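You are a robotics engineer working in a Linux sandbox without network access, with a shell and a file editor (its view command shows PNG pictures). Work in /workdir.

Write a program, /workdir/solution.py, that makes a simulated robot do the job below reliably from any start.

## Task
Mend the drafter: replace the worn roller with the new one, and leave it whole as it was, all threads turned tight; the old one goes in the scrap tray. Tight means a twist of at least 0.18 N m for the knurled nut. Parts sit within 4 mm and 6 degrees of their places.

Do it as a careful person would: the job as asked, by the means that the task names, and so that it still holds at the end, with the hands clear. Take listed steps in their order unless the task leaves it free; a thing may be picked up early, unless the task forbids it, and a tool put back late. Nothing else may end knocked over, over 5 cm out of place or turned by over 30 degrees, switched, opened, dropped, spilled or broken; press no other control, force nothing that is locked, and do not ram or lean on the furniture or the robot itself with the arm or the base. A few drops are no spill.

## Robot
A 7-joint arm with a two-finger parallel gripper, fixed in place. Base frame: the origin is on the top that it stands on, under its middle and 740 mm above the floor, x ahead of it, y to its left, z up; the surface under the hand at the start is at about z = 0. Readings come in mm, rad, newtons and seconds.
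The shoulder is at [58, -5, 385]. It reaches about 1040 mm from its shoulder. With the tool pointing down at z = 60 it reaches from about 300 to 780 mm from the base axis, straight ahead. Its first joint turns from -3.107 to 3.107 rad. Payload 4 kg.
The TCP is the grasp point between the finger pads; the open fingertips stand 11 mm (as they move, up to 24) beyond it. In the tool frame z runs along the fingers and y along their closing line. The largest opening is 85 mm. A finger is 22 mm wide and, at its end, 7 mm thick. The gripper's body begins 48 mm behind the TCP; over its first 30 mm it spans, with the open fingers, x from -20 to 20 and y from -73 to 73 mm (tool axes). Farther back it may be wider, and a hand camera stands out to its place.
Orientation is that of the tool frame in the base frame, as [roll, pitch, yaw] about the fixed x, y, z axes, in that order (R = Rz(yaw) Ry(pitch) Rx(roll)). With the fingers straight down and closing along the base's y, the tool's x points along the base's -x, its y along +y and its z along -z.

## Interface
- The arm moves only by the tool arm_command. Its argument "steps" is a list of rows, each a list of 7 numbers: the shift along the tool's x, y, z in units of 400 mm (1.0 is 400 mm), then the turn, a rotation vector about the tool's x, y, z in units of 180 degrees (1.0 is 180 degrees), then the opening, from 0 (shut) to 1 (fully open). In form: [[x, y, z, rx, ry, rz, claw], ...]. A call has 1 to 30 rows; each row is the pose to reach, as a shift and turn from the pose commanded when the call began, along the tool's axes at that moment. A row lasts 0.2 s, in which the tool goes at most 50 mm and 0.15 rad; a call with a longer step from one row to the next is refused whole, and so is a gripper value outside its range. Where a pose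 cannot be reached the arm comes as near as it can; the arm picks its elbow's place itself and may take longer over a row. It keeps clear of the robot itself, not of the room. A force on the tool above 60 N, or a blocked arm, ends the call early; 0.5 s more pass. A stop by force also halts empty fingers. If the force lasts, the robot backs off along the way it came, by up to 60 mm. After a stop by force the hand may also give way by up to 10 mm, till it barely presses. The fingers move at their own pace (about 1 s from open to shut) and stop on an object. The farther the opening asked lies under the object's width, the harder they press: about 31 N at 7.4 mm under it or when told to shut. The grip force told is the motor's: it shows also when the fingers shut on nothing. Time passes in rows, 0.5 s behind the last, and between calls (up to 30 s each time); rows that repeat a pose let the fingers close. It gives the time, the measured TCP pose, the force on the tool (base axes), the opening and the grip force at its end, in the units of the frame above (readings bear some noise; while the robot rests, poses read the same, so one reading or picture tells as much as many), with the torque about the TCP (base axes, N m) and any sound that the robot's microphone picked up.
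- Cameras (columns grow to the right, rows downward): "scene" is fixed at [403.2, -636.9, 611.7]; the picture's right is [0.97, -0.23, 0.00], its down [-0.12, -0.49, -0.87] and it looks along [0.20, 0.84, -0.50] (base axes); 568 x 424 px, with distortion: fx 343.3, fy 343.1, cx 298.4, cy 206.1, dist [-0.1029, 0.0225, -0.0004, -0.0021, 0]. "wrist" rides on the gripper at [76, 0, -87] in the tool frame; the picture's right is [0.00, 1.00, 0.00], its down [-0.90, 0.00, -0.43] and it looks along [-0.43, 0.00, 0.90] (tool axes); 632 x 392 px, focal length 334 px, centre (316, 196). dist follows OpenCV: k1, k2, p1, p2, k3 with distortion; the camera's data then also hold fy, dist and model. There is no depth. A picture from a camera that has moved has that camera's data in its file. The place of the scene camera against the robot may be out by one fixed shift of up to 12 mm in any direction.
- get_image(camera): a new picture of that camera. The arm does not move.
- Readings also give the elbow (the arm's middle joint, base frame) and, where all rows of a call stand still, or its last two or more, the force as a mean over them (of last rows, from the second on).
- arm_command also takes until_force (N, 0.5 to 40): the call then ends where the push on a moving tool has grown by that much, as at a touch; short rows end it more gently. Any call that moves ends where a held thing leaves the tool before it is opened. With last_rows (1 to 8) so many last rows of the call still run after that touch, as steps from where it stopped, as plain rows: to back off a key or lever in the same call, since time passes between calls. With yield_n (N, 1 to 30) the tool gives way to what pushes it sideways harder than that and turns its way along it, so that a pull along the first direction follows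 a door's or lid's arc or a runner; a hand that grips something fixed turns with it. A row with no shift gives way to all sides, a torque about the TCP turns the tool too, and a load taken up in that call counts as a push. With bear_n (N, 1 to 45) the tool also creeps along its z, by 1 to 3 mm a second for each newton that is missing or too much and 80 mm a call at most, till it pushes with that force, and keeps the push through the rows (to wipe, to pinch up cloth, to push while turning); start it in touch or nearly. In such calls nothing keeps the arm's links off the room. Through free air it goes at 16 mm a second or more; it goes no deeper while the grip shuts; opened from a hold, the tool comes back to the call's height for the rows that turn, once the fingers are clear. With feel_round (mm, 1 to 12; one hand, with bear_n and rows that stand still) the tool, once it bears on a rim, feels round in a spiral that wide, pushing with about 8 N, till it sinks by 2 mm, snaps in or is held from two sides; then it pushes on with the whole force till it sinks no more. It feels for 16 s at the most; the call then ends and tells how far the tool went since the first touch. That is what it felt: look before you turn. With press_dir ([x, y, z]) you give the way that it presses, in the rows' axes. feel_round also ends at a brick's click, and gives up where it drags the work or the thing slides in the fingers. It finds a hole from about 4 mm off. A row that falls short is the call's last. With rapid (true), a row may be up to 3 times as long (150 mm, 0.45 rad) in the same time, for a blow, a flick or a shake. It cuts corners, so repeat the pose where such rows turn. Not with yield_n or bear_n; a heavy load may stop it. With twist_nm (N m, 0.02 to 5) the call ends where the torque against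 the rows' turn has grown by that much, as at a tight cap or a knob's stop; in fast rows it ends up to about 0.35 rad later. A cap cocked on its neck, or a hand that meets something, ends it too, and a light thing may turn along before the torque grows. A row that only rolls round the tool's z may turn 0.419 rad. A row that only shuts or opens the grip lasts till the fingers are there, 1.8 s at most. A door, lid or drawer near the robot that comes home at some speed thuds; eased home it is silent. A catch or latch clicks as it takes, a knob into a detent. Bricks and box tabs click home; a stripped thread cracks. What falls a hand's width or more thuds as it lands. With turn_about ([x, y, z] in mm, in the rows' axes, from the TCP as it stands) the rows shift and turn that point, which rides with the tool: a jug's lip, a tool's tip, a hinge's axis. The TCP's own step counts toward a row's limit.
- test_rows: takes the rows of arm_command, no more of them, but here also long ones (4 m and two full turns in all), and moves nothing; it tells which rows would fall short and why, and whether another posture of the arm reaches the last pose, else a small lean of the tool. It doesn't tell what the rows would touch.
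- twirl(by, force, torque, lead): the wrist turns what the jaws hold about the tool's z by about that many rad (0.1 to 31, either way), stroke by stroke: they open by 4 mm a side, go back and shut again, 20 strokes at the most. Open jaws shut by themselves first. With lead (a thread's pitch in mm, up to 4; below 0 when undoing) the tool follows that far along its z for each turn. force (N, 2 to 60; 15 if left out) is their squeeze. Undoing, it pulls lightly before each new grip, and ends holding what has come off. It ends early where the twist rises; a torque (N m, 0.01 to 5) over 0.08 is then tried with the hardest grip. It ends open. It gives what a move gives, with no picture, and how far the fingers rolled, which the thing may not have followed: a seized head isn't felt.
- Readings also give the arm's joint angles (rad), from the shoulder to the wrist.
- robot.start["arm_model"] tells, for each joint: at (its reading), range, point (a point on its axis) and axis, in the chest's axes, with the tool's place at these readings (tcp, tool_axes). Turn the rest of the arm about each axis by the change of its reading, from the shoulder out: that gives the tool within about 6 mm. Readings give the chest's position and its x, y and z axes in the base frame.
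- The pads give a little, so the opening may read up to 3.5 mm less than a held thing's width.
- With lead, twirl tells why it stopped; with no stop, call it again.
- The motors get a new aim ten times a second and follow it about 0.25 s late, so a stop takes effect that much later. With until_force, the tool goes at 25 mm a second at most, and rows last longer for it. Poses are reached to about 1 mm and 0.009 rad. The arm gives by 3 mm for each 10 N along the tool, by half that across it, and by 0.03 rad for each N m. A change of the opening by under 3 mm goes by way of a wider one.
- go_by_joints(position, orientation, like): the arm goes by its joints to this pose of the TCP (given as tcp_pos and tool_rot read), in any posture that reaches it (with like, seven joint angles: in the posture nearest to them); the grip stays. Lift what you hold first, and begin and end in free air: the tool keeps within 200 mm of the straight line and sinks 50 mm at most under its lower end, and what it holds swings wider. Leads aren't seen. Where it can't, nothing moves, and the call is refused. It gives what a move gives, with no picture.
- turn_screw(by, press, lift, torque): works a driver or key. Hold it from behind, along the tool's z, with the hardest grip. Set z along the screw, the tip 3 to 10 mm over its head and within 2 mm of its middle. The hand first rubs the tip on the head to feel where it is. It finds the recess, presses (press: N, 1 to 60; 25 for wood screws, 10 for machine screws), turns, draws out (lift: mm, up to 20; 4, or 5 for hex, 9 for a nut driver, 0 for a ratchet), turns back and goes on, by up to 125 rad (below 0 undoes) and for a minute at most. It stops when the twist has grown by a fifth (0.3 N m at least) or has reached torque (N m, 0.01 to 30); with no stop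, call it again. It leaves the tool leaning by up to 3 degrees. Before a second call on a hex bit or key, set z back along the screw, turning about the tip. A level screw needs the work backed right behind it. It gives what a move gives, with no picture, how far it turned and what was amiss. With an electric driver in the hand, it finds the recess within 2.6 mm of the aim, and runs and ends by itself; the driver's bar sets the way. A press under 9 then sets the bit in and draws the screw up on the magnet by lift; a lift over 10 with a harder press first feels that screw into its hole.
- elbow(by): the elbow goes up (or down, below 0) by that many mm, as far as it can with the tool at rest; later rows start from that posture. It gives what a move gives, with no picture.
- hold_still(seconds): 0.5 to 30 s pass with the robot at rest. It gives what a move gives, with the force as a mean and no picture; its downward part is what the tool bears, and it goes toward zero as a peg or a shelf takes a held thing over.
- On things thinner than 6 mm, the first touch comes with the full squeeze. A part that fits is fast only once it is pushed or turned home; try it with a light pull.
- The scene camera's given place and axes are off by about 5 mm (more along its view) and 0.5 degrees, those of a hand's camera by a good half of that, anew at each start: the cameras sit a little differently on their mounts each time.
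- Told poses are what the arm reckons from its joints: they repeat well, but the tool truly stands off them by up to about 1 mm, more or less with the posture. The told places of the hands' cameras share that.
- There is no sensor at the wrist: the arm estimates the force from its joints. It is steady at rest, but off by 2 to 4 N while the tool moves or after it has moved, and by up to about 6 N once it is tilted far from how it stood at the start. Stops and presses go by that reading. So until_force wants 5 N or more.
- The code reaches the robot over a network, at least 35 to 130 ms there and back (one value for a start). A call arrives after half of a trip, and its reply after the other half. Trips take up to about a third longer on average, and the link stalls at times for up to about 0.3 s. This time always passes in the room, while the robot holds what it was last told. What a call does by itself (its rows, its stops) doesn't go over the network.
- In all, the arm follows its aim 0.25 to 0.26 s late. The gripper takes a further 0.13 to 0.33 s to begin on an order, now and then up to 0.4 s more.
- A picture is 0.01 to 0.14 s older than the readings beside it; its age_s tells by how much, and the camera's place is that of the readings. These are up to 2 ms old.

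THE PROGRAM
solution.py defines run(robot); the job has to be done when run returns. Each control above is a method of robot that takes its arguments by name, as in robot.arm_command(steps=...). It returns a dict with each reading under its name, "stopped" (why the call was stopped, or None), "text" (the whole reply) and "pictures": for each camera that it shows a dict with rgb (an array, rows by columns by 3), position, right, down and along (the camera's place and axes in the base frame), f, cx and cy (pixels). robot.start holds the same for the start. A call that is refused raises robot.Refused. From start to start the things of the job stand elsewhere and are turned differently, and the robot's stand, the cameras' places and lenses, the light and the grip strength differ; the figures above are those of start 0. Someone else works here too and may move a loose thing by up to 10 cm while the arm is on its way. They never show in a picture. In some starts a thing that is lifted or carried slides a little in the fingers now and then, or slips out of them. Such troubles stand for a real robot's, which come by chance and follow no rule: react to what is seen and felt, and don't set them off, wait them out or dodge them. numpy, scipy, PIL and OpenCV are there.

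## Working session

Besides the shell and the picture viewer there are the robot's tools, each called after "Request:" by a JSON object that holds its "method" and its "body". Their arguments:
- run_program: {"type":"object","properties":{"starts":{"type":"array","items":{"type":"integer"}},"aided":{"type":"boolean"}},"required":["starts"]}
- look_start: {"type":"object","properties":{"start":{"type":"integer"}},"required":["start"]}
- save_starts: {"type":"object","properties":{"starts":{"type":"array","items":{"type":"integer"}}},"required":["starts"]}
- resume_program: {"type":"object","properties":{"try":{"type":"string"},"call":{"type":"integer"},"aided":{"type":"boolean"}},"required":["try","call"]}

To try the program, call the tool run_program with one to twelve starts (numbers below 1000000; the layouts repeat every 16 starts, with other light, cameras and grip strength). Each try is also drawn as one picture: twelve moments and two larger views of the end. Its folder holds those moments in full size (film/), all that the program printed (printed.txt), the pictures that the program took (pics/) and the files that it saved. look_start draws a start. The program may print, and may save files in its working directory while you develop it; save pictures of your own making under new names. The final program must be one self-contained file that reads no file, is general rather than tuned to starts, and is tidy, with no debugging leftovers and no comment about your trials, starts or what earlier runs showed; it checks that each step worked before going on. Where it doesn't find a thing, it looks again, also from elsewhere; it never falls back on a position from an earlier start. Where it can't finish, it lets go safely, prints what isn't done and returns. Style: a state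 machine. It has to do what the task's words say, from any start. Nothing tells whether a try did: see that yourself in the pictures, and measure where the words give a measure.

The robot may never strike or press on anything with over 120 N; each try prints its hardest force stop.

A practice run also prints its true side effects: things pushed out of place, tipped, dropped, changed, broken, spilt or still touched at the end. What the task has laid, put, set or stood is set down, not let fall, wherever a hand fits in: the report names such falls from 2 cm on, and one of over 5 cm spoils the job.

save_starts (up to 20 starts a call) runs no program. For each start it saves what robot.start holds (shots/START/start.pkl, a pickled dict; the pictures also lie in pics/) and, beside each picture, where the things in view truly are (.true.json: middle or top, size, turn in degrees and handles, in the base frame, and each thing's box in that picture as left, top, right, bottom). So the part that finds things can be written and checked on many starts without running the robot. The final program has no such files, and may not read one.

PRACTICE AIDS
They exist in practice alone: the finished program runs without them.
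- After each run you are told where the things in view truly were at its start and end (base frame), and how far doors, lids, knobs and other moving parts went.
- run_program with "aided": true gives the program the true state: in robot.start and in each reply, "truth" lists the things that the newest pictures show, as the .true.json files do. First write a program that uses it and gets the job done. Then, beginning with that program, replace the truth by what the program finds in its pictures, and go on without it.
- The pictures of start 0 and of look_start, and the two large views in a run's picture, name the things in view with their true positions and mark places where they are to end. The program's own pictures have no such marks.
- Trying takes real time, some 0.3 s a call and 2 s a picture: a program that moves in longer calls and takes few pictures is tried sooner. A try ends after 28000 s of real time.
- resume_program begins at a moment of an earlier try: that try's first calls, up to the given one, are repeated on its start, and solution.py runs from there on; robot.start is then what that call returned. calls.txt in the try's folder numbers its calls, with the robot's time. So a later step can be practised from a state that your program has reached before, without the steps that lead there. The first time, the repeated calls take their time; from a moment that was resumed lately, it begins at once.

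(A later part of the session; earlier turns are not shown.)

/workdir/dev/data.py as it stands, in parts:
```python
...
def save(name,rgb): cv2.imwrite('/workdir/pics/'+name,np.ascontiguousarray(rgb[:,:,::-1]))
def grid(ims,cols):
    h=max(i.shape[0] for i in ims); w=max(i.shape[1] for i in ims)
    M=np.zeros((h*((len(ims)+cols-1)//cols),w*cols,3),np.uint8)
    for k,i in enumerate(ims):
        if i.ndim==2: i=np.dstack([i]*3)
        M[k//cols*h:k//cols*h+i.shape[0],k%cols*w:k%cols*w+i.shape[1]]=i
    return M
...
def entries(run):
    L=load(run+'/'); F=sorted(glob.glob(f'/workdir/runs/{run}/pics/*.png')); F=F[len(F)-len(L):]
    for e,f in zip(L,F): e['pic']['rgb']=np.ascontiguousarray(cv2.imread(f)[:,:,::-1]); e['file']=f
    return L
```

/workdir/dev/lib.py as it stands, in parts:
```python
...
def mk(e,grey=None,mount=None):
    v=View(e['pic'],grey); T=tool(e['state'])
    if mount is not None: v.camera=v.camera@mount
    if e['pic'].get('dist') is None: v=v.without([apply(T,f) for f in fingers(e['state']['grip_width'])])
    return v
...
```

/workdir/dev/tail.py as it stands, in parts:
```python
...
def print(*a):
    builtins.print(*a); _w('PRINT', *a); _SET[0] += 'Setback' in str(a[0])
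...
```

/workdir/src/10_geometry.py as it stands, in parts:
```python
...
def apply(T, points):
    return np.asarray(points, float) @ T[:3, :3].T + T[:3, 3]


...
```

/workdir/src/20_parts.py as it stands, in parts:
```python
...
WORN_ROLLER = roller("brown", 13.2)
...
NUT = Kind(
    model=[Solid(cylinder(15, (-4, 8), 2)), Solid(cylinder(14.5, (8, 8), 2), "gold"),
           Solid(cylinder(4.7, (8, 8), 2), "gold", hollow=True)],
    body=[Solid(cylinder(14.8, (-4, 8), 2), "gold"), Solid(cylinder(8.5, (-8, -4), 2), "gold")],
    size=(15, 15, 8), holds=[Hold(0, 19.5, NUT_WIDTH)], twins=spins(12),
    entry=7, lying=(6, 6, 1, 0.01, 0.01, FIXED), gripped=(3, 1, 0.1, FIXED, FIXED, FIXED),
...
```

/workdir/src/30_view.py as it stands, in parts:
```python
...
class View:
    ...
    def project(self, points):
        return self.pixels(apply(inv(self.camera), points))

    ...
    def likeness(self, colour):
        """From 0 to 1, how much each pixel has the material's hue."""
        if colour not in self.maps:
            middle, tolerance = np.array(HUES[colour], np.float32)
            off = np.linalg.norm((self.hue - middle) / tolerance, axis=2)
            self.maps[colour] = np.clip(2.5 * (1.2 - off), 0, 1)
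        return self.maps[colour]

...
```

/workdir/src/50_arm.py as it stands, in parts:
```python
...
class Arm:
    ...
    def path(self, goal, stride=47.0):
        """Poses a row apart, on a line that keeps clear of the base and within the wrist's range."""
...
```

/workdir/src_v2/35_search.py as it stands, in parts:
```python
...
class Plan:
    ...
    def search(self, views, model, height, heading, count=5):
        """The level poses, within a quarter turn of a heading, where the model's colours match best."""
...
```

```bash
cd /workdir && cat > dev/ctx.py <<'E'
import sys,re
run,pat=sys.argv[1],sys.argv[2]; b=int(sys.argv[3]) if len(sys.argv)>3 else 8; a=int(sys.argv[4]) if len(sys.argv)>4 else 0; nth=int(sys.argv[5]) if len(sys.argv)>5 else 0
L=open(f'/workdir/runs/{run}/dbg.txt').read().split('\n'); I=[i for i,l in enumerate(L) if re.search(pat,l)]
i=I[nth]; print('##',run)
for l in L[max(0,i-b):i+a+1]:
    l=l.replace('arm_c ','').replace(', ',',').replace('the force on the tool changed by as','force').replace('np.float64','')
    print(re.sub(r' +',' ',l)[:165])
E
python3 dev/ctx.py 018_start8 "PRINT Setback" 9 3; python3 dev/ctx.py 018_start56 "PRINT Setback" 9 32; python3 dev/ctx.py 018_start61 "PRINT Setback" 14 3;  python3 dev/ctx.py 018_start68 "PRINT Setback" 12 3; grep -h settle runs/018_start6[18]/dbg.txt
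```

```text
## 018_start8
157 t310 n2 [392.6,451.0,123.7] roll -1.22 tilt 0.004 F [0.6,-0.1,-0.4] M 0.26 w 44.1 0.1 
158 t312 n3 [392.8,451.4,124.0] roll -1.23 tilt 0.002 F [1.2,0.8,-1.0] M 0.15 w 29.3 37.7 
159 t315 n9 [393.4,451.3,127.7] roll 1.63 tilt 0.001 F [0.4,-0.7,-1.3] M 0.12 w 29.3 38.0 
160 t317 n3 [393.3,451.2,127.8] roll 1.62 tilt 0.000 F [0.7,-0.6,-1.1] M 0.23 w 29.3 38.1 
161 t318 n6 uf [393.2,451.1,137.8] roll 1.62 tilt 0.000 F [1.0,-0.6,-1.5] M 0.16 w 29.3 38.1 
162 t319 n2 [393.0,451.0,160.2] roll 1.62 tilt 0.000 F [0.7,0.1,-1.9] M 0.24 w 29.3 37.8 
===== PARK far nut call 162
163 t321 n6 [514.7,452.2,159.8] roll 1.31 tilt 0.003 F [0.6,1.2,-0.7] M 0.29 w 20.5 0.9 thud
164 pic wrist true in hand roller [ 57.8 -150.1 97.5] tilt 0
PRINT Setback (set aside the far nut): the far nut is not between the fingers
165 t322 n3 [514.7,452.2,159.7] roll 1.31 tilt 0.003 F [0.8,1.1,-0.9] M 0.26 w 0.0 26.9 stopped in row 2: the held thing left the tool; the commande thud,thud
166 t324 n3 [514.7,452.2,159.7] roll 1.31 tilt 0.003 F [1.0,1.2,-0.6] M 0.27 w 28.1 0.0 
===== FIND far nut call 166
## 018_start56
80 t147 n2 [237.7,345.4,122.2] roll -1.22 tilt 0.005 F [0.0,1.4,-0.4] M -0.19 w 43.5 0.1 
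81 t149 n3 [237.8,346.2,122.3] roll -1.22 tilt 0.006 F [0.3,3.7,-0.2] M -0.19 w 29.5 27.3 
82 t152 n9 [237.5,345.5,125.9] roll 1.63 tilt 0.002 F [-0.3,-0.3,-1.1] M -0.12 w 29.5 28.1 
83 t153 n3 [237.6,345.5,125.9] roll 1.63 tilt 0.002 F [-0.2,-0.4,-0.9] M -0.05 w 29.5 27.2 
84 t155 n6 uf [237.3,345.5,136.1] roll 1.62 tilt 0.002 F [-0.3,0.2,-1.2] M -0.13 w 29.5 28.0 
85 t156 n2 [237.4,345.1,159.9] roll 1.63 tilt 0.002 F [-1.0,0.5,-1.5] M -0.13 w 29.5 27.6 
===== PARK near nut call 85
86 t158 n7 [261.6,213.2,160.5] roll 1.28 tilt 0.003 F [-1.4,0.6,-0.2] M -0.14 w 16.5 1.3 thud
87 pic wrist true in hand knurled nut [ 28.4 -10.7 146.5] tilt 168
PRINT Setback (set aside the near nut): the near nut is not between the fingers
88 t158 n3 [260.9,213.7,160.2] roll 1.28 tilt 0.003 F [-1.4,0.3,-0.1] M -0.17 w 0.0 21.2 stopped in row 2: the held thing left the tool; the commande 
89 t160 n3 [260.9,213.7,160.2] roll 1.28 tilt 0.003 F [-1.5,0.2,-0.1] M -0.11 w 28.0 0.0 
===== FIND near nut call 89
90 t162 n5 [260.4,213.3,330.0] roll 1.28 tilt 0.006 F [-1.1,-0.5,-1.0] M -0.09 w 84.8 0.0 
91 t163 n3 [265.1,218.6,390.0] roll 1.57 tilt 0.007 F [-0.8,-0.3,0.0] M -0.2 w 84.8 0.1 
92 pic wrist 
93 t166 n12 [266.2,218.6,390.0] roll 0.00 tilt 0.001 F [-0.4,0.7,-1.1] M -0.21 w 84.8 0.1 
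94 pic wrist 
95 t169 n12 [265.1,218.1,390.2] roll -1.57 tilt 0.002 F [-0.3,0.1,-0.9] M 0.05 w 84.8 0.1 
96 pic wrist 
 matches ['0.72@221,240']
97 t172 n7 [220.2,240.2,160.0] roll -1.57 tilt 0.003 F [-0.4,0.3,-0.4] M -0.13 w 84.8 0.0 
98 pic wrist 
99 t175 n12 [221.4,240.4,159.9] roll -0.00 tilt 0.003 F [-1.0,-0.9,0.0] M -0.1 w 84.8 0.0 
100 pic wrist 
101 t178 n12 [220.4,239.7,159.8] roll 1.57 tilt 0.005 F [0.2,0.9,-0.4] M -0.12 w 84.8 0.0 
102 pic wrist 
 fit 3 v ['gold'] q0.78 (221.1 240.0 1.2 | 2.0 -1.9 -139.8) d (0.7 0.1 -2.9 | 2.0 -1.9 -0.0) 
 fit 3 v ['gold'] q0.79 (221.6 240.3 1.0 | 1.7 -1.2 -144.1) d (2.1 -0.2 -2.2 | -7.4 -42.1 2.8) 
 settle 0.79 (221.6 240.5 5.0 | -178.3 -1.2 -144.1) guess (220.9 239.7 11.0 | 0.0 0.0 -139.8)
PRINT The near nut is lying or held awkwardly.
===== PARK near nut call 102
PRINT Setback (set aside the near nut): the place is out of reach
103 t181 n3 [220.4,239.8,159.9] roll 1.57 tilt 0.005 F [0.1,0.8,-0.6] M -0.1 w 84.8 0.0 
===== PARK near nut call 103
PRINT Setback (set aside the near nut): the place is out of reach
104 t182 n3 [220.4,239.8,159.9] roll 1.57 tilt 0.005 F [0.0,0.9,-0.6] M -0.07 w 84.8 0.1 
===== PARK near nut call 104
PRINT Setback (set aside the near nut): the place is out of reach
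105 t183 n3 [220.4,239.8,159.9] roll 1.57 tilt 0.005 F [0.1,1.0,-0.6] M -0.05 w 84.8 0.0 
===== PARK near nut call 105
PRINT Setback (set aside the near nut): the place is out of reach
## 018_start61
 fit 1 v ['dark','red','teal'] q0.83 (591.7 -13.8 0.1 | 0.1 -0.1 -19.8) d (-1.2 0.5 -0.1 | 0.0 -0.0 -0.1) 
 agree red 0.92
 sight weighting arm (591.5 -13.9 80.1 | -0.1 0.1 160.2) lift 0.0
===== START near nut call 251
 grasp (419.0 53.1 27.4 | 0.1 -0.0 179.6) rel (0.0 0.0 19.5 | 0.0 -0.0 0.0) hits 0
252 t479 n6 [418.2,52.2,159.9] roll -0.14 tilt 0.004 F [-1.7,-0.8,0.3] M -0.22 w 43.8 0.0 
253 pic wrist 
 fit 1 v ['gold'] q1.00 (420.0 52.5 8.2 | -0.1 -0.1 -90.4) d (0.5 1.0 0.3 | -0.1 0.0 -0.0) 
 agree gold 0.83
 sight near nut (420.0 52.5 8.2 | -0.1 -0.1 -90.4) lift 6.0
254 t480 n4 [420.0,51.9,63.8] roll -0.15 tilt 0.005 F [-0.7,0.2,2.1] M -0.23 w 43.8 0.0 
255 pic wrist 
 fit 1 v ['gold'] q0.75 (420.4 52.9 9.3 | -0.2 -0.1 -90.4) d (-0.3 0.4 1.1 | -0.1 -0.0 0.0) 
 agree gold 0.51
PRINT Setback (start the thread of the near nut): the near nut is not where it should be
256 t482 n3 [420.3,52.1,63.9] roll -0.15 tilt 0.004 F [-0.8,0.3,2.2] M -0.22 w 43.8 0.1 
257 t483 n4 [420.4,52.5,159.9] roll -0.15 tilt 0.004 F [-1.9,-0.3,0.9] M -0.13 w 43.8 0.0 
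===== FIND near nut call 257
## 018_start68
 sight new roller (558.3 171.5 62.8 | 0.1 0.0 103.7) lift 0.0
===== SEAT weighting arm call 231
 grasp (592.3 25.8 31.5 | -0.1 -0.1 -169.8) rel (-28.0 0.0 22.0 | 0.0 -0.0 0.0) hits 0
232 t449 n13 [591.9,26.0,159.7] roll 0.13 tilt 0.005 F [-0.7,1.8,0.4] M -0.08 w 39.6 0.0 
233 pic wrist 
 fit 1 v ['red'] q1.00 (564.8 20.9 9.8 | -0.1 0.1 -169.8) d (-0.0 -0.0 0.3 | -0.0 0.2 0.0) 
 agree red 0.95
 sight weighting arm (564.8 20.9 9.8 | -0.1 0.1 -169.8) lift 0.0
234 t450 n3 [591.2,24.7,67.7] roll 0.13 tilt 0.003 F [-0.3,0.7,-0.3] M -0.05 w 39.6 0.0 
235 pic wrist 
 fit 1 v ['red'] q0.00 (564.8 20.9 9.8 | -0.1 0.1 -169.8) d (-0.0 0.0 -0.0 | 0.0 0.0 0.0) 
 agree red -0.01
PRINT Setback (fit the weighting arm): the weighting arm is not where it should be
236 t452 n3 [591.4,24.8,68.0] roll 0.13 tilt 0.003 F [-0.4,0.6,0.7] M -0.03 w 39.6 0.1 
237 t453 n3 [591.9,24.9,160.1] roll 0.13 tilt 0.003 F [-0.7,0.1,0.0] M -0.04 w 39.6 0.0 
===== FIND weighting arm call 237
    settle 0.79 (419.4 52.7 7.2 | -0.2 -1.8 178.4) guess (419.4 51.9 11.0 | 0.0 0.0 -175.4)
    settle 0.93 (501.4 -50.3 9.8 | -1.5 0.0 -169.5) guess (500.8 -49.1 13.0 | 0.0 0.0 -169.8)
```

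```bash
cd /workdir && for s in 13 28 57 58 59 60 61 62 63 68; do echo -n "$s: "; grep -h "agree brown" runs/018_start$s/dbg.txt | awk '{printf "%s ",$3}' | cut -c1-70; done; grep -h "agree" runs/018_start*/dbg.txt | grep -v brown | awk '$3<0.68 {print $2,$3}' | sort | uniq -c | tr '\n' ';'; echo; python3 dev/ctx.py 018_start58 "inspect the work" 8 2; python3 dev/ctx.py 018_start57 "it stopped 9" 16 32
cat > /tmp/a.py <<'E'
import sys,re; sys.path.insert(0,'/workdir/dev')
from lib import *
ims=[]
for run,col,name in (('018_start59','brown','worn roller'),('018_start60','brown','worn roller'),('018_start61','gold','near nut')):
    txt=open(f'runs/{run}/dbg.txt').read().split('\n'); i=[k for k,l in enumerate(txt) if 'not where it should' in l][0]
    n=[int(l.split()[0]) for l in txt[:i] if ' pic ' in l][-1]
    e=[e for e in entries(run) if e['n']==n][0]; v=mk(e,e['grey'],e['mount']); T=[p for p in e['parts'] if p[0]==name][0][2]
    im=e['pic']['rgb'].copy(); lk=np.dstack([(v.likeness(col)*255).astype(np.uint8)]*3)
    for s in (NUT if 'nut' in name else WORN_ROLLER).body: cv2.polylines(lk,[cv2.convexHull(v.project(apply(T,s.points)).round().astype(np.int32))],True,(255,0,0))
    ims+=[im[:,120:520],lk[:,120:520]]
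save('a.png',grid(ims[::2]+ims[1::2],3))
E
python3 /tmp/a.py
```

```text
13: 0.70 0.63 0.66 0.70 
28: 0.69 0.62 0.69 
57: 0.77 0.70 0.42 0.79 
58: 0.77 0.74 0.82 
59: 0.59 0.50 0.58 0.47 0.59 0.49 0.58 0.50 0.58 0.50 0.57 0.50 0.58 0.49 
60: 0.73 0.64 0.48 0.52 0.54 0.53 0.47 
61: 0.67 0.62 0.67 0.70 
62: 0.73 0.69 0.72 0.68 
63: 0.82 0.74 0.47 0.73 
68: 0.66 0.60 0.62 0.64 
      5 gold 0.00;      1 gold 0.07;      1 gold 0.51;      1 gold 0.65;      1 gold 0.66;      1 gold 0.67;      1 red -0.01;      1 red 0.67;
## 018_start58
 fit 1 v ['red'] q0.66 (173.7 -818.8 0.5 | 0.0 -0.0 -151.2) d (-6.2 -4.7 0.5 | 0.0 -0.0 0.0) 
 fit 1 v ['red'] q0.32 (191.6 -809.3 0.0 | 0.0 -0.0 -151.1) d (4.4 -4.3 0.0 | 0.0 -0.0 0.1) 
 fit 1 v ['red'] q0.25 (141.4 -837.0 -0.0 | 0.0 -0.0 -151.1) d (-0.0 -4.5 -0.0 | 0.0 -0.0 0.1) 
 fit 1 v ['red'] q0.34 (198.4 -866.1 0.1 | -0.0 -0.0 -152.6) d (-3.1 -3.9 0.1 | -0.0 -0.0 -1.4) 
 fit 1 v ['red'] q0.20 (105.9 -856.5 0.0 | 0.0 0.0 -151.2) d (9.7 -4.6 0.0 | 0.0 0.0 0.1) 
 grasp (163.7 -801.4 31.7 | -20.6 -0.0 28.9) rel (-0.0 0.0 15.0 | 0.0 -0.0 0.0) hits 0
489 t917 n20 [151.6,-679.8,290.9] roll 0.39 tilt 0.152 F [0.4,1.7,1.6] M -0.14 w 85.2 0.0 
490 t918 n1 [151.5,-679.8,291.2] roll 0.39 tilt 0.152 F [0.5,1.5,1.5] M -0.15 w 85.2 0.1 
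PRINT Setback (inspect the work): a move ended early: out of reach
491 t919 n3 [151.5,-679.8,291.2] roll 0.39 tilt 0.152 F [0.9,1.3,1.6] M -0.17 w 85.2 0.1 
===== INSPECT None call 491
## 018_start57
236 pic wrist true in hand roller [-0.8 0.3 24.5] tilt 73
 fit 1 v ['teal'] q0.39 (544.1 98.2 144.8 | -0.1 0.1 -129.0) d (-0.9 0.5 -0.1 | 0.0 -0.2 -0.1) 
 grip (0.0 0.0 15.6 | 0.0 0.0 0.0)
 fit 1 v ['dark','teal'] q0.91 (543.3 96.5 -0.7 | -0.1 -0.0 -38.5) d (0.0 -0.1 0.1 | -0.0 0.0 0.1) 
237 t440 n3 [543.6,96.3,119.0] roll 0.70 tilt 0.005 F [-1.1,-0.2,0.3] M -0.08 w 13.6 36.5 
238 pic wrist true in hand roller [-0.5 -0.2 24. ] tilt 73
 fit 1 v ['teal'] q0.27 (544.4 96.9 103.3 | -0.1 -0.4 -128.4) d (-1.1 0.3 -0.1 | 0.0 -0.1 -0.0) 
 grip (0.0 0.0 15.6 | 0.0 0.0 0.0)
 fit 1 v ['dark','teal'] q0.78 (543.7 97.0 -0.8 | -0.1 -0.0 -38.5) d (-0.0 0.6 -0.1 | -0.0 0.0 0.0) 
239 t441 n2 [543.6,97.9,111.2] roll 0.70 tilt 0.005 F [-1.2,-0.4,-0.3] M -0.04 w 13.6 36.4 
240 t442 n2 [544.2,96.8,107.6] roll 0.70 tilt 0.003 F [-2.0,0.4,-0.5] M 0.01 w 13.6 37.1 
241 t444 n18 uf [544.0,96.8,88.3] roll 0.70 tilt 0.008 F [-0.9,-0.9,1.0] M -0.01 w 13.6 36.2 stopped in row 11: force much 
242 t446 n10 uf [543.9,95.8,86.5] roll 0.70 tilt 0.005 F [-0.8,-0.7,0.0] M -0.11 w 13.6 36.7 stopped in row 5: force much a 
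243 t447 n9 uf [544.3,97.3,86.3] roll 0.70 tilt 0.003 F [-1.2,-0.9,1.1] M -0.16 w 13.2 36.7 stopped in row 3: force much a 
244 t449 n9 uf [544.1,97.2,86.3] roll 0.70 tilt 0.003 F [-1.2,-1.2,1.2] M -0.16 w 13.2 37.5 stopped in row 3: force much a 
 lower gap 9.143989067561257 off (-0.3 0.2 9.1 | 0.1 0.2 0.1)
PRINT Setback (fit the new roller): it stopped 9 mm over its seat
245 t450 n3 [544.1,97.2,86.3] roll 0.70 tilt 0.003 F [-1.2,-1.4,0.7] M -0.15 w 13.2 37.0 
246 t453 n12 uf [543.6,97.0,111.0] roll 0.70 tilt 0.003 F [-1.3,-0.8,-0.6] M -0.13 w 13.2 36.8 
247 t454 n3 [544.6,97.5,160.7] roll 0.70 tilt 0.005 F [0.3,-1.3,-2.1] M -0.1 w 13.2 36.9 
===== SEAT new roller call 247
248 t455 n2 [544.0,97.0,159.5] roll 0.70 tilt 0.006 F [0.0,-2.1,-2.2] M -0.1 w 13.2 36.6 
249 pic wrist true in hand roller [ 0.1 -0.1 24.5] tilt 73
 fit 1 v ['teal'] q0.63 (544.2 98.3 140.3 | 0.3 -3.9 -128.3) d (-1.2 -0.7 -3.6 | -0.0 -3.7 0.1) 
 grip (1.2 -0.7 19.2 | 0.0 -3.7 -0.1)
 fit 1 v ['dark','teal'] q0.89 (543.4 96.6 -0.8 | -0.1 0.0 -38.5) d (-0.0 -0.5 -0.0 | -0.0 0.0 -0.0) 
250 t456 n3 [541.6,94.7,122.9] roll 0.70 tilt 0.063 F [-0.6,-0.7,-0.4] M -0.08 w 13.2 36.7 
251 pic wrist true in hand roller [-0.2 -0.5 23.9] tilt 74
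 fit 1 v ['teal'] q0.88 (542.5 96.9 102.6 | -0.0 -0.5 -128.7) d (0.1 0.1 -1.2 | 0.0 -0.4 -0.1) 
 grip (1.0 -0.7 20.4 | -0.0 -4.1 -0.0)
 fit 1 v ['dark','teal'] q0.83 (543.7 97.0 -0.6 | -0.1 0.0 -38.5) d (0.0 0.5 0.1 | -0.0 0.0 0.1) 
252 t457 n2 [542.9,94.6,115.2] roll 0.70 tilt 0.072 F [-1.3,1.0,-0.6] M -0.13 w 13.2 36.7 
253 t458 n2 [543.3,94.6,112.7] roll 0.71 tilt 0.071 F [-0.5,0.7,-0.6] M -0.12 w 13.2 36.3 
254 t462 n18 uf [543.0,95.0,87.1] roll 0.71 tilt 0.071 F [-0.1,0.0,1.1] M -0.14 w 13.2 37.2 stopped in row 14: force much 
255 t463 n8 uf [542.6,94.6,87.1] roll 0.71 tilt 0.071 F [-1.1,-1.1,1.1] M -0.12 w 13.2 36.7 stopped in row 4: force much a 
 lower gap 5.168575233446504 off (0.3 -0.1 5.2 | -0.1 0.1 0.2)
PRINT Setback (fit the new roller): it stopped 5 mm over its seat
256 t464 n3 [542.7,94.6,87.1] roll 0.71 tilt 0.072 F [-0.2,-0.7,0.8] M -0.11 w 13.2 37.0 
257 t467 n12 uf [542.9,95.1,111.8] roll 0.70 tilt 0.066 F [-0.5,-0.5,-1.9] M -0.23 w 13.2 36.8 
258 t468 n3 [542.6,94.6,160.3] roll 0.70 tilt 0.066 F [-0.7,-0.3,-1.4] M -0.04 w 13.2 37.2 
===== PARK new roller call 258
 parking new roller (621.2 234.1 13.9 | 0.0 0.0 140.0)
259 t472 n13 [618.6,236.0,159.8] roll -1.09 tilt 0.075 F [-0.6,-1.4,-1.6] M -0.06 w 13.2 36.6 
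260 pic wrist true in hand roller [-0.1 -0.1 24.9] tilt 73
 fit 1 v ['teal'] q0.86 (619.5 234.8 137.0 | 0.0 -2.4 140.2) d (1.1 1.0 -2.5 | 0.0 -2.6 -0.0) 
 grip (-0.2 0.3 22.8 | -0.0 -6.7 0.0)
261 t473 n5 [619.4,235.6,78.4] roll -1.10 tilt 0.117 F [0.0,-1.7,-0.2] M -0.04 w 13.2 36.7 
262 t478 n20 uf [620.7,235.6,39.3] roll -1.09 tilt 0.115 F [-0.6,-0.8,0.7] M -0.11 w 13.2 37.0 stopped in row 19: force much 
263 t479 n7 uf [620.2,235.7,39.3] roll -1.09 tilt 0.115 F [0.6,-0.6,1.0] M -0.14 w 13.2 36.7 stopped in row 4: force much a 
```

View /workdir/pics/a.png

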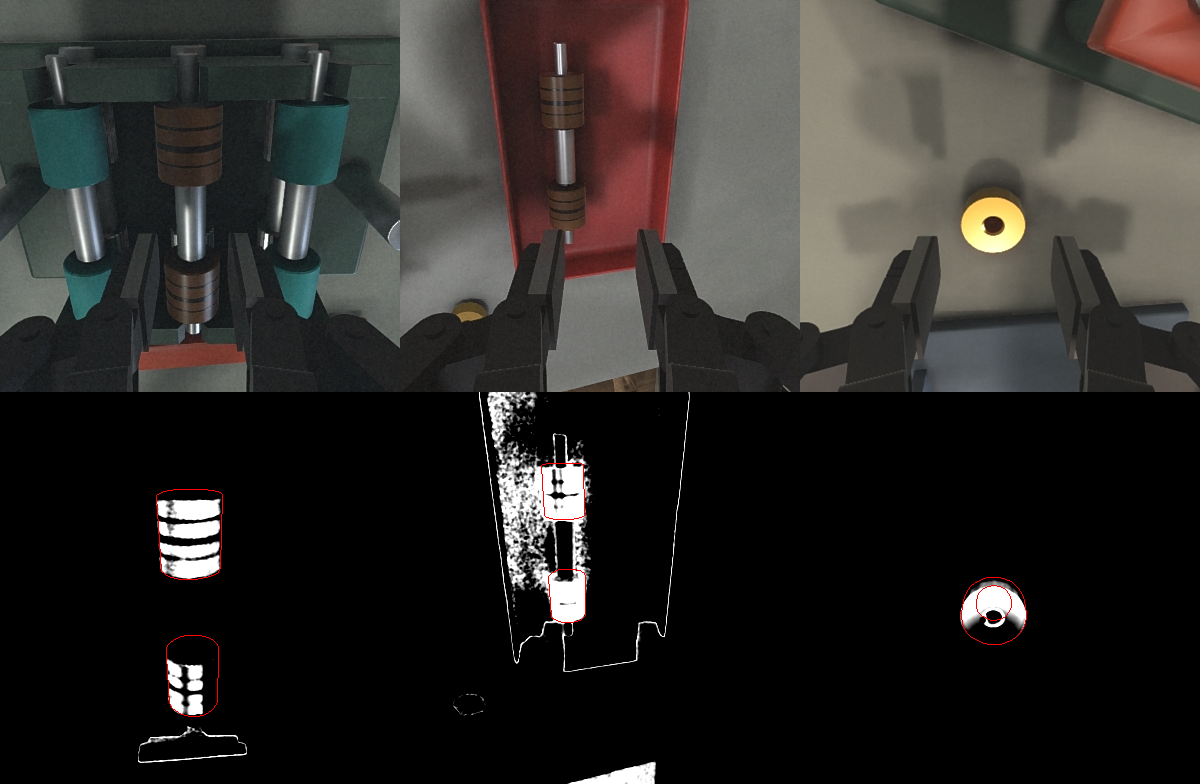

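```bash
cd /workdir && wc -l src/*.py dev/tail.py && cat src/00_head.py src/10_geometry.py src/20_parts.py src/30_view.py
```

```text
    5 src/00_head.py
   71 src/10_geometry.py
   98 src/20_parts.py
  196 src/30_view.py
   50 src/32_shape.py
   51 src/35_search.py
   53 src/40_room.py
  174 src/50_arm.py
  156 src/60_bench.py
  216 src/65_eye.py
  430 src/70_job.py
   92 dev/tail.py
 1592 total
"""Replaces the drafter's worn roller with the new one and closes the drafter again."""
import copy
from collections import Counter, namedtuple
from enum import Enum

import cv2
import numpy as np
from scipy.optimize import differential_evolution
from scipy.spatial.transform import Rotation

# ---------------------------------------------------------------- geometry
# Lengths are in mm. A pose is a 4 x 4 matrix; a part's x runs along its length.

UP = np.array([0.0, 0.0, 1.0])


def wrap(angle):
    return (angle + np.pi) % (2 * np.pi) - np.pi


def unit(angle):
    return np.array([np.cos(angle), np.sin(angle), 0.0])


def pose(shift=(0, 0, 0), turn=(0, 0, 0)):
    T = np.eye(4)
    T[:3, :3] = Rotation.from_rotvec(np.array(turn, float)).as_matrix()
    T[:3, 3] = shift
    return T


def level(place, yaw):
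    return pose(place, (0, 0, yaw))


def raised(T, height):
    return pose(height * UP) @ T


def backed(T, distance):
    return T @ pose((0, 0, -distance))


def inv(T):
    return np.linalg.inv(T)


def apply(T, points):
    return np.asarray(points, float) @ T[:3, :3].T + T[:3, 3]


def turn_of(T):
    return Rotation.from_matrix(T[:3, :3]).as_rotvec()


def yaw_of(T):
    return np.arctan2(T[1, 0], T[0, 0])


def tilt_of(T):
    return np.arccos(min(1.0, abs(T[2, 2])))


def flat_gap(A, B):
    return np.linalg.norm(A[:2, 3] - B[:2, 3])


def box(x, y, z):
    return np.array([[a, b, c] for a in x for b in y for c in z], float)


def cylinder(radius, ends, axis):
    t = np.linspace(0, 2 * np.pi, 40, endpoint=False)
    rims = [np.c_[np.full(len(t), end), radius * np.cos(t), radius * np.sin(t)] for end in ends]
    return np.roll(np.vstack(rims), axis, axis=1)


# ---------------------------------------------------------------- the parts

# A convex piece of a model. Its outline is looked for if it has a colour, and then only from
# `above` mm over its middle upward. A model lists its solids from the lowest to the highest.
Solid = namedtuple("Solid", "points colour above hollow", defaults=(None, -99, False))

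# Where a part may be gripped: along its length, the TCP's height over its middle, and its width there.
Hold = namedtuple("Hold", "along above width")

Kind = namedtuple("Kind", [
    "model",    # its solids
    "body",     # the solids that its colour fills
    "size",     # half its length, width and height
    "holds",    # the best one first
    "twins",    # the turns that leave it looking the same
    "entry",    # how far over its seat it first touches
    "lying",    # how far a fit may move it on the bench (mm, then rad)
    "gripped",  # the same in the hand
    "fallen",   # the same after a fall
    "askew",    # how far it may have turned about its x, y and z in a fall
])

SIDES = (-1, 1)
PITCH = 1.25
THREAD = 6.0
TRAY_FLOOR = 4.0
TALLEST = 280.0
COT_TOPS = [(s * x, 0, 10) for s in SIDES for x in (32, 38, 44)]

FIXED = 1e-6
STANDING = (8, 8, 1, 0.003, 0.003, 0.1)
NUDGED = (2, 2, 0.3, 0.001, 0.001, 0.015)
ON_STUD = (0.1, 0.1, 4, FIXED, FIXED, FIXED)
MOUNT_ERROR = (3, 3, 3, 0.006, 0.006, 0.006)


def spins(count):
    return [level((0, 0, 0), 2 * np.pi * k / count) for k in range(count)]


def roller(colour, radius):
    cots = [Solid(cylinder(radius, (s * 22.3, s * 53.8), 0), colour) for s in SIDES]
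    steel = [Solid(cylinder(4, (s * 54, s * 72), 0)) for s in SIDES] + [Solid(cylinder(7, (-22, 22), 0))]
    return Kind(
        model=cots + steel, body=cots, size=(72, radius, radius),
        holds=[Hold(0, 15, 13.7), Hold(38, 15, 2 * radius - 0.8)],
        twins=[spin @ pose(turn=(roll, 0, 0)) for spin in spins(2) for roll in np.linspace(-0.48, 0.48, 9)],
        entry=26, lying=(6, 6, 5, FIXED, 0.08, 0.1), gripped=(3, 1, 1, FIXED, 0.02, 0.005),
        fallen=(6, 4, 4, FIXED, 0.1, 0.1), askew=(FIXED, 0.9, 0.5))


NEW_ROLLER = roller("teal", 13.9)
WORN_ROLLER = roller("brown", 13.2)

BEAM = [Solid(box((-108, 108), (-13, 13), (-1.5, 10)), "red")]
BAR = Kind(
    model=BEAM + [Solid(cylinder(4.6, (10, 10), 2) + (s * 94, 0, 0), "red", hollow=True) for s in SIDES],
    body=BEAM, size=(108, 13, 10), holds=[Hold(-28, 22, 26.0)], twins=spins(2),
    entry=19, lying=(6, 6, 3, 0.02, 0.02, 0.1), gripped=(3, 1, 2, 0.005, 0.03, 0.005),
    fallen=(10, 4, 4, 0.2, 0.05, 0.05), askew=(np.pi / 2, 0.6, 0.4))

NUT_WIDTH = 29.4
NUT = Kind(
    model=[Solid(cylinder(15, (-4, 8), 2)), Solid(cylinder(14.5, (8, 8), 2), "gold"),
           Solid(cylinder(4.7, (8, 8), 2), "gold", hollow=True)],
    body=[Solid(cylinder(14.8, (-4, 8), 2), "gold"), Solid(cylinder(8.5, (-8, -4), 2), "gold")],
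    size=(15, 15, 8), holds=[Hold(0, 19.5, NUT_WIDTH)], twins=spins(12),
    entry=7, lying=(6, 6, 1, 0.01, 0.01, FIXED), gripped=(3, 1, 0.1, FIXED, FIXED, FIXED),
    fallen=(4, 4, 4, 0.3, 0.3, FIXED), askew=(np.pi, np.pi / 2, FIXED))

TRAY = [Solid(np.vstack([box((-100, 100), (-60, 60), [32]), box((-94, 94), (-54, 54), [0])]), "red")]
FRAME = ([Solid(box((-114.3, 114.3), (-74.5, 74.5), (0, 11.5)), "dark", 0)]
         + [Solid(box((-64, 64), (-57, 57), (8, 48)))]
         + [Solid(cylinder(8, (8, 78), 2) + (s * 94, 0, 0)) for s in SIDES]
         + [Solid(box((-75, 75), (s * 57, s * 72), (8, 73))) for s in SIDES])

# Where the parts sit, in the frame of the drafter's stand.
ROLLER_SEATS = [level((x, 0, 62.3), np.pi / 2) for x in (-50, 0, 50)]
BAR_SEAT = level((0, 0, 80), 0)
NUT_SEATS = [level((s * 94, 0, 98), 0) for s in SIDES]


def moved(model, T):
    return [solid._replace(points=apply(T, solid.points)) for solid in model]


def assembly(seated):
    """The model of the stand with these (kind, seat) pairs on it."""
    model = list(FRAME)
    for kind, seat in sorted(seated, key=lambda pair: pair[1][2, 3]):
        solids = [solid for solid in kind.model if not solid.hollow]
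        model += [solid._replace(above=-6) for solid in moved(solids, seat)]
    return model


WHOLE = assembly([(NEW_ROLLER, seat) for seat in ROLLER_SEATS] + [(BAR, BAR_SEAT)]
                 + [(NUT, seat) for seat in NUT_SEATS])

# ---------------------------------------------------------------- pictures

# Hue of each material against the bench top: (log red/green, log blue/green), tolerance.
HUES = {
    "teal": ((-0.75, 0.04), (0.45, 0.35)),
    "red": ((0.80, -0.07), (0.38, 0.27)),
    "gold": ((0.20, -0.75), (0.26, 0.48)),
    "brown": ((0.33, -0.17), (0.19, 0.21)),
}
# Mix of red, green and blue that drops most at the rim of each material.
CONTRASTS = {
    "teal": (-1.0, 0.5, 0.5),
    "red": (1.0, -1.0, 0.0),
    "gold": (0.0, 1.0, -1.0),
    "brown": (1.0, -0.5, -0.5),
    "dark": (-0.6, 0.0, -0.2),
}


def bench_colour(rgb):
    """The commonest greyish colour of a picture, which is that of the bench top."""
    pixels = cv2.blur(rgb, (5, 5))[::4, ::4].reshape(-1, 3).astype(float) + 4
    hue = np.log(pixels[:, [0, 2]] / pixels[:, [1]])
    keep = (pixels[:, 1] > 65) & (pixels.max(1) < 235) & (np.abs(hue - (0.02, -0.11)) < 0.16).all(1)
    if keep.sum() < 100:
        return np.array([122.0, 120.0, 108.0])
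    for reach in (0.08, 0.05, 0.04):
        near = keep & (np.abs(hue - np.median(hue[keep], axis=0)) < reach).all(1)
        keep = near if near.sum() > 50 else keep
    return np.median(pixels[keep], axis=0)


def camera_pose(picture):
    T = pose(picture["position"])
    axes = np.array([picture["right"], picture["down"], picture["along"]], float).T
    T[:3, :3] = Rotation.from_matrix(axes).as_matrix()
    return T


class View:
    """One picture, white-balanced on the bench top, with its camera."""

    def __init__(self, picture, grey=None):
        rgb = picture["rgb"]
        self.grey = grey = bench_colour(rgb) if grey is None else grey
        self.rgb = (rgb.astype(np.float32) + 4) * (grey.mean() / grey).astype(np.float32)
        self.size = np.array(rgb.shape[1::-1])
        self.camera = camera_pose(picture)
        self.focal = np.array([picture["f"], picture.get("fy") or picture["f"]])
        self.centre = np.array([picture["cx"], picture["cy"]])
        self.dist = picture.get("dist")
        self.clear = np.ones(rgb.shape[:2], np.uint8)
        log = np.log(cv2.GaussianBlur(self.rgb, (0, 0), 0.8))
        self.hue = log[..., [0, 2]] - log[..., [1]]
        self.light = log.mean(axis=2)
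        self.maps = {}

    def pixels(self, local):
        """Pixels of points given in the camera's frame."""
        xy = local[:, :2] / np.maximum(local[:, 2:], 5.0)
        if self.dist is not None:
            r2 = np.minimum((xy ** 2).sum(1, keepdims=True), 2.0)
            xy = xy * (1 + self.dist[0] * r2 + self.dist[1] * r2 ** 2)
        return xy * self.focal + self.centre

    def project(self, points):
        return self.pixels(apply(inv(self.camera), points))

    def without(self, solids, margin=3):
        """The same view, in which what these solids (base frame) cover is not to be trusted."""
        cover = np.zeros_like(self.clear)
        for solid in solids:
            cv2.fillConvexPoly(cover, cv2.convexHull(np.round(self.project(solid)).astype(np.int32)), 1)
        view = copy.copy(self)
        view.clear = self.clear & (1 - cv2.dilate(cover, patch(2 * margin + 1)))
        return view

    def likeness(self, colour):
        """From 0 to 1, how much each pixel has the material's hue."""
        if colour not in self.maps:
            middle, tolerance = np.array(HUES[colour], np.float32)
            off = np.linalg.norm((self.hue - middle) / tolerance, axis=2)
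            self.maps[colour] = np.clip(2.5 * (1.2 - off), 0, 1)
        return self.maps[colour]

    def contrast(self, colour):
        key = colour, "contrast"
        if key not in self.maps:
            mix = self.rgb @ np.array(CONTRASTS[colour], np.float32)
            self.maps[key] = cv2.GaussianBlur(mix, (0, 0), 0.8)
        return self.maps[key]


def patch(size):
    return np.ones((size, size), np.uint8)


def sample(image, uv):
    uv = np.asarray(uv, np.float32)
    grid = uv if uv.ndim == 3 else uv[:, None]
    values = cv2.remap(image, grid[..., 0], grid[..., 1], cv2.INTER_LINEAR)
    return values if uv.ndim == 3 else values[:, 0]


# ---------------------------------------------------------------- fitting a model to pictures

def outline(view, T, model):
    """Points on the visible outline of each solid: (colour, model points, outward normals)."""
    clear = view.clear.copy()
    for solid in reversed(model):
        uv = view.project(apply(T, solid.points))
        ring = cv2.convexHull(uv.astype(np.float32), returnPoints=False)[:, 0]
        if solid.colour and len(ring) > 2:
            ring = np.append(ring, ring[0])
            sides = np.diff(uv[ring], axis=0)
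            arc = np.r_[0, np.cumsum(np.linalg.norm(sides, axis=1) + 1e-9)]
            at = np.arange(1.0, arc[-1], np.clip(arc[-1] / 80, 2.0, 8.0))[:2000]
            k = np.searchsorted(arc, at) - 1
            share = ((at - arc[k]) / (arc[k + 1] - arc[k]))[:, None]
            points = solid.points[ring[k]] * (1 - share) + solid.points[ring[k + 1]] * share
            normals = sides[k, ::-1] * (1, -1) / (arc[k + 1] - arc[k])[:, None]
            if len(at):
                here = view.project(apply(T, points))
                seen = (sample(clear, here) > 0) & (here > 3).all(1) & (here < view.size - 4).all(1)
                seen &= (points - solid.points.mean(0)) @ T[2, :3] > solid.above
                if seen.any():
                    yield solid.colour, points[seen], normals[seen] * (-1 if solid.hollow else 1)
        if not solid.hollow:
            hull = cv2.convexHull(np.round(uv).astype(np.int32))
            cv2.fillConvexPoly(clear, hull, 0)
            cv2.polylines(clear, [hull], True, 0, 5)


def find_rim(view, colour, uv, normals, reach):
    """How far along each normal the material ends (px), and whether it clearly does."""
    steps = np.arange(-reach - 1.5, reach + 1.6, 0.5)
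    by_hue = reach > 4 and colour in HUES
    image = view.likeness(colour) if by_hue else view.contrast(colour)
    rays = uv[:, None] + steps[None, :, None] * normals[:, None]
    profile = sample(image, np.clip(rays, 0, view.size - 1))
    drop = profile[:, :-4] - profile[:, 4:]
    steps = steps[2:-2]
    best = np.argmax(drop * (1 - 0.4 * np.abs(steps) / reach), axis=1)
    rows = np.arange(len(uv))
    for _ in range(2):
        best = np.clip(best, 1, len(steps) - 2)
        best += np.argmax([drop[rows, best + d] for d in (-1, 0, 1)], axis=0) - 1
    inner = np.clip(best, 1, len(steps) - 2)
    before, peak, after = (drop[rows, inner + d] for d in (-1, 0, 1))
    offset = steps[inner] + 0.25 * (before - after) / np.minimum(before - 2 * peak + after, -1e-6)
    return offset, (best == inner) & (peak > (0.25 if by_hue else 6.0))


class Fit:
    """The pose T at which a model's outline lies best on the rims in some views.

    spread tells how far T may lie from the guess, as shifts (mm) and turns (rad) in its own
    axes. With mount_spread, the camera's error on its mount is found as well. quality is the
    share of the visible outline that lies on a rim.
    """

    def __init__(self, views, model, guess, spread, reach=12, mount_spread=(FIXED,) * 6):
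        scale = np.r_[spread, mount_spread].astype(float)
        x = np.zeros(12)
        self.quality = 0.0
        for r in [r for r in (24, 24, 12, 12, 6, 6) if r <= reach] + [3, 3, 2, 2]:
            self.T, self.mount = guess @ pose(x[:3], x[3:6]), pose(x[6:9], x[9:])
            slopes, offsets, total = self.measure(views, model, r)
            if len(offsets) < 12:
                self.quality = 0.0
                return
            slopes, step = slopes * scale, np.zeros(12)
            for cut in (r, r / 2, r / 3, r / 4):
                weight = 1 / (1 + ((offsets - slopes @ step) / cut) ** 2) ** 2 / max(1.0, r / 3) ** 2
                weighted = slopes.T * weight
                step = np.linalg.solve(weighted @ slopes + np.eye(12), weighted @ offsets - x / scale)
            x += step * scale
            self.quality = np.sum(np.abs(offsets - slopes @ step) < 1.0) / total
        self.T, self.mount = guess @ pose(x[:3], x[3:6]), pose(x[6:9], x[9:])

    def measure(self, views, model, reach):
        slopes, offsets, total = [np.zeros((0, 12))], [np.zeros(0)], 0
        for view in views:
            to_camera = inv(view.camera @ self.mount) @ self.T
            for colour, points, normals in outline(view, view.camera @ to_camera, model):
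                local = apply(to_camera, points)
                offset, good = find_rim(view, colour, view.pixels(local), normals, reach)
                slope = normals * view.focal / local[:, 2:]
                slope = np.c_[slope, -(slope * local[:, :2]).sum(1) / local[:, 2]]
                own = slope @ to_camera[:3, :3]
                slopes.append(np.c_[own, np.cross(points, own), -slope, -np.cross(local, slope)][good])
                offsets.append(offset[good])
                total += len(points)
        return np.vstack(slopes), np.concatenate(offsets), total
```

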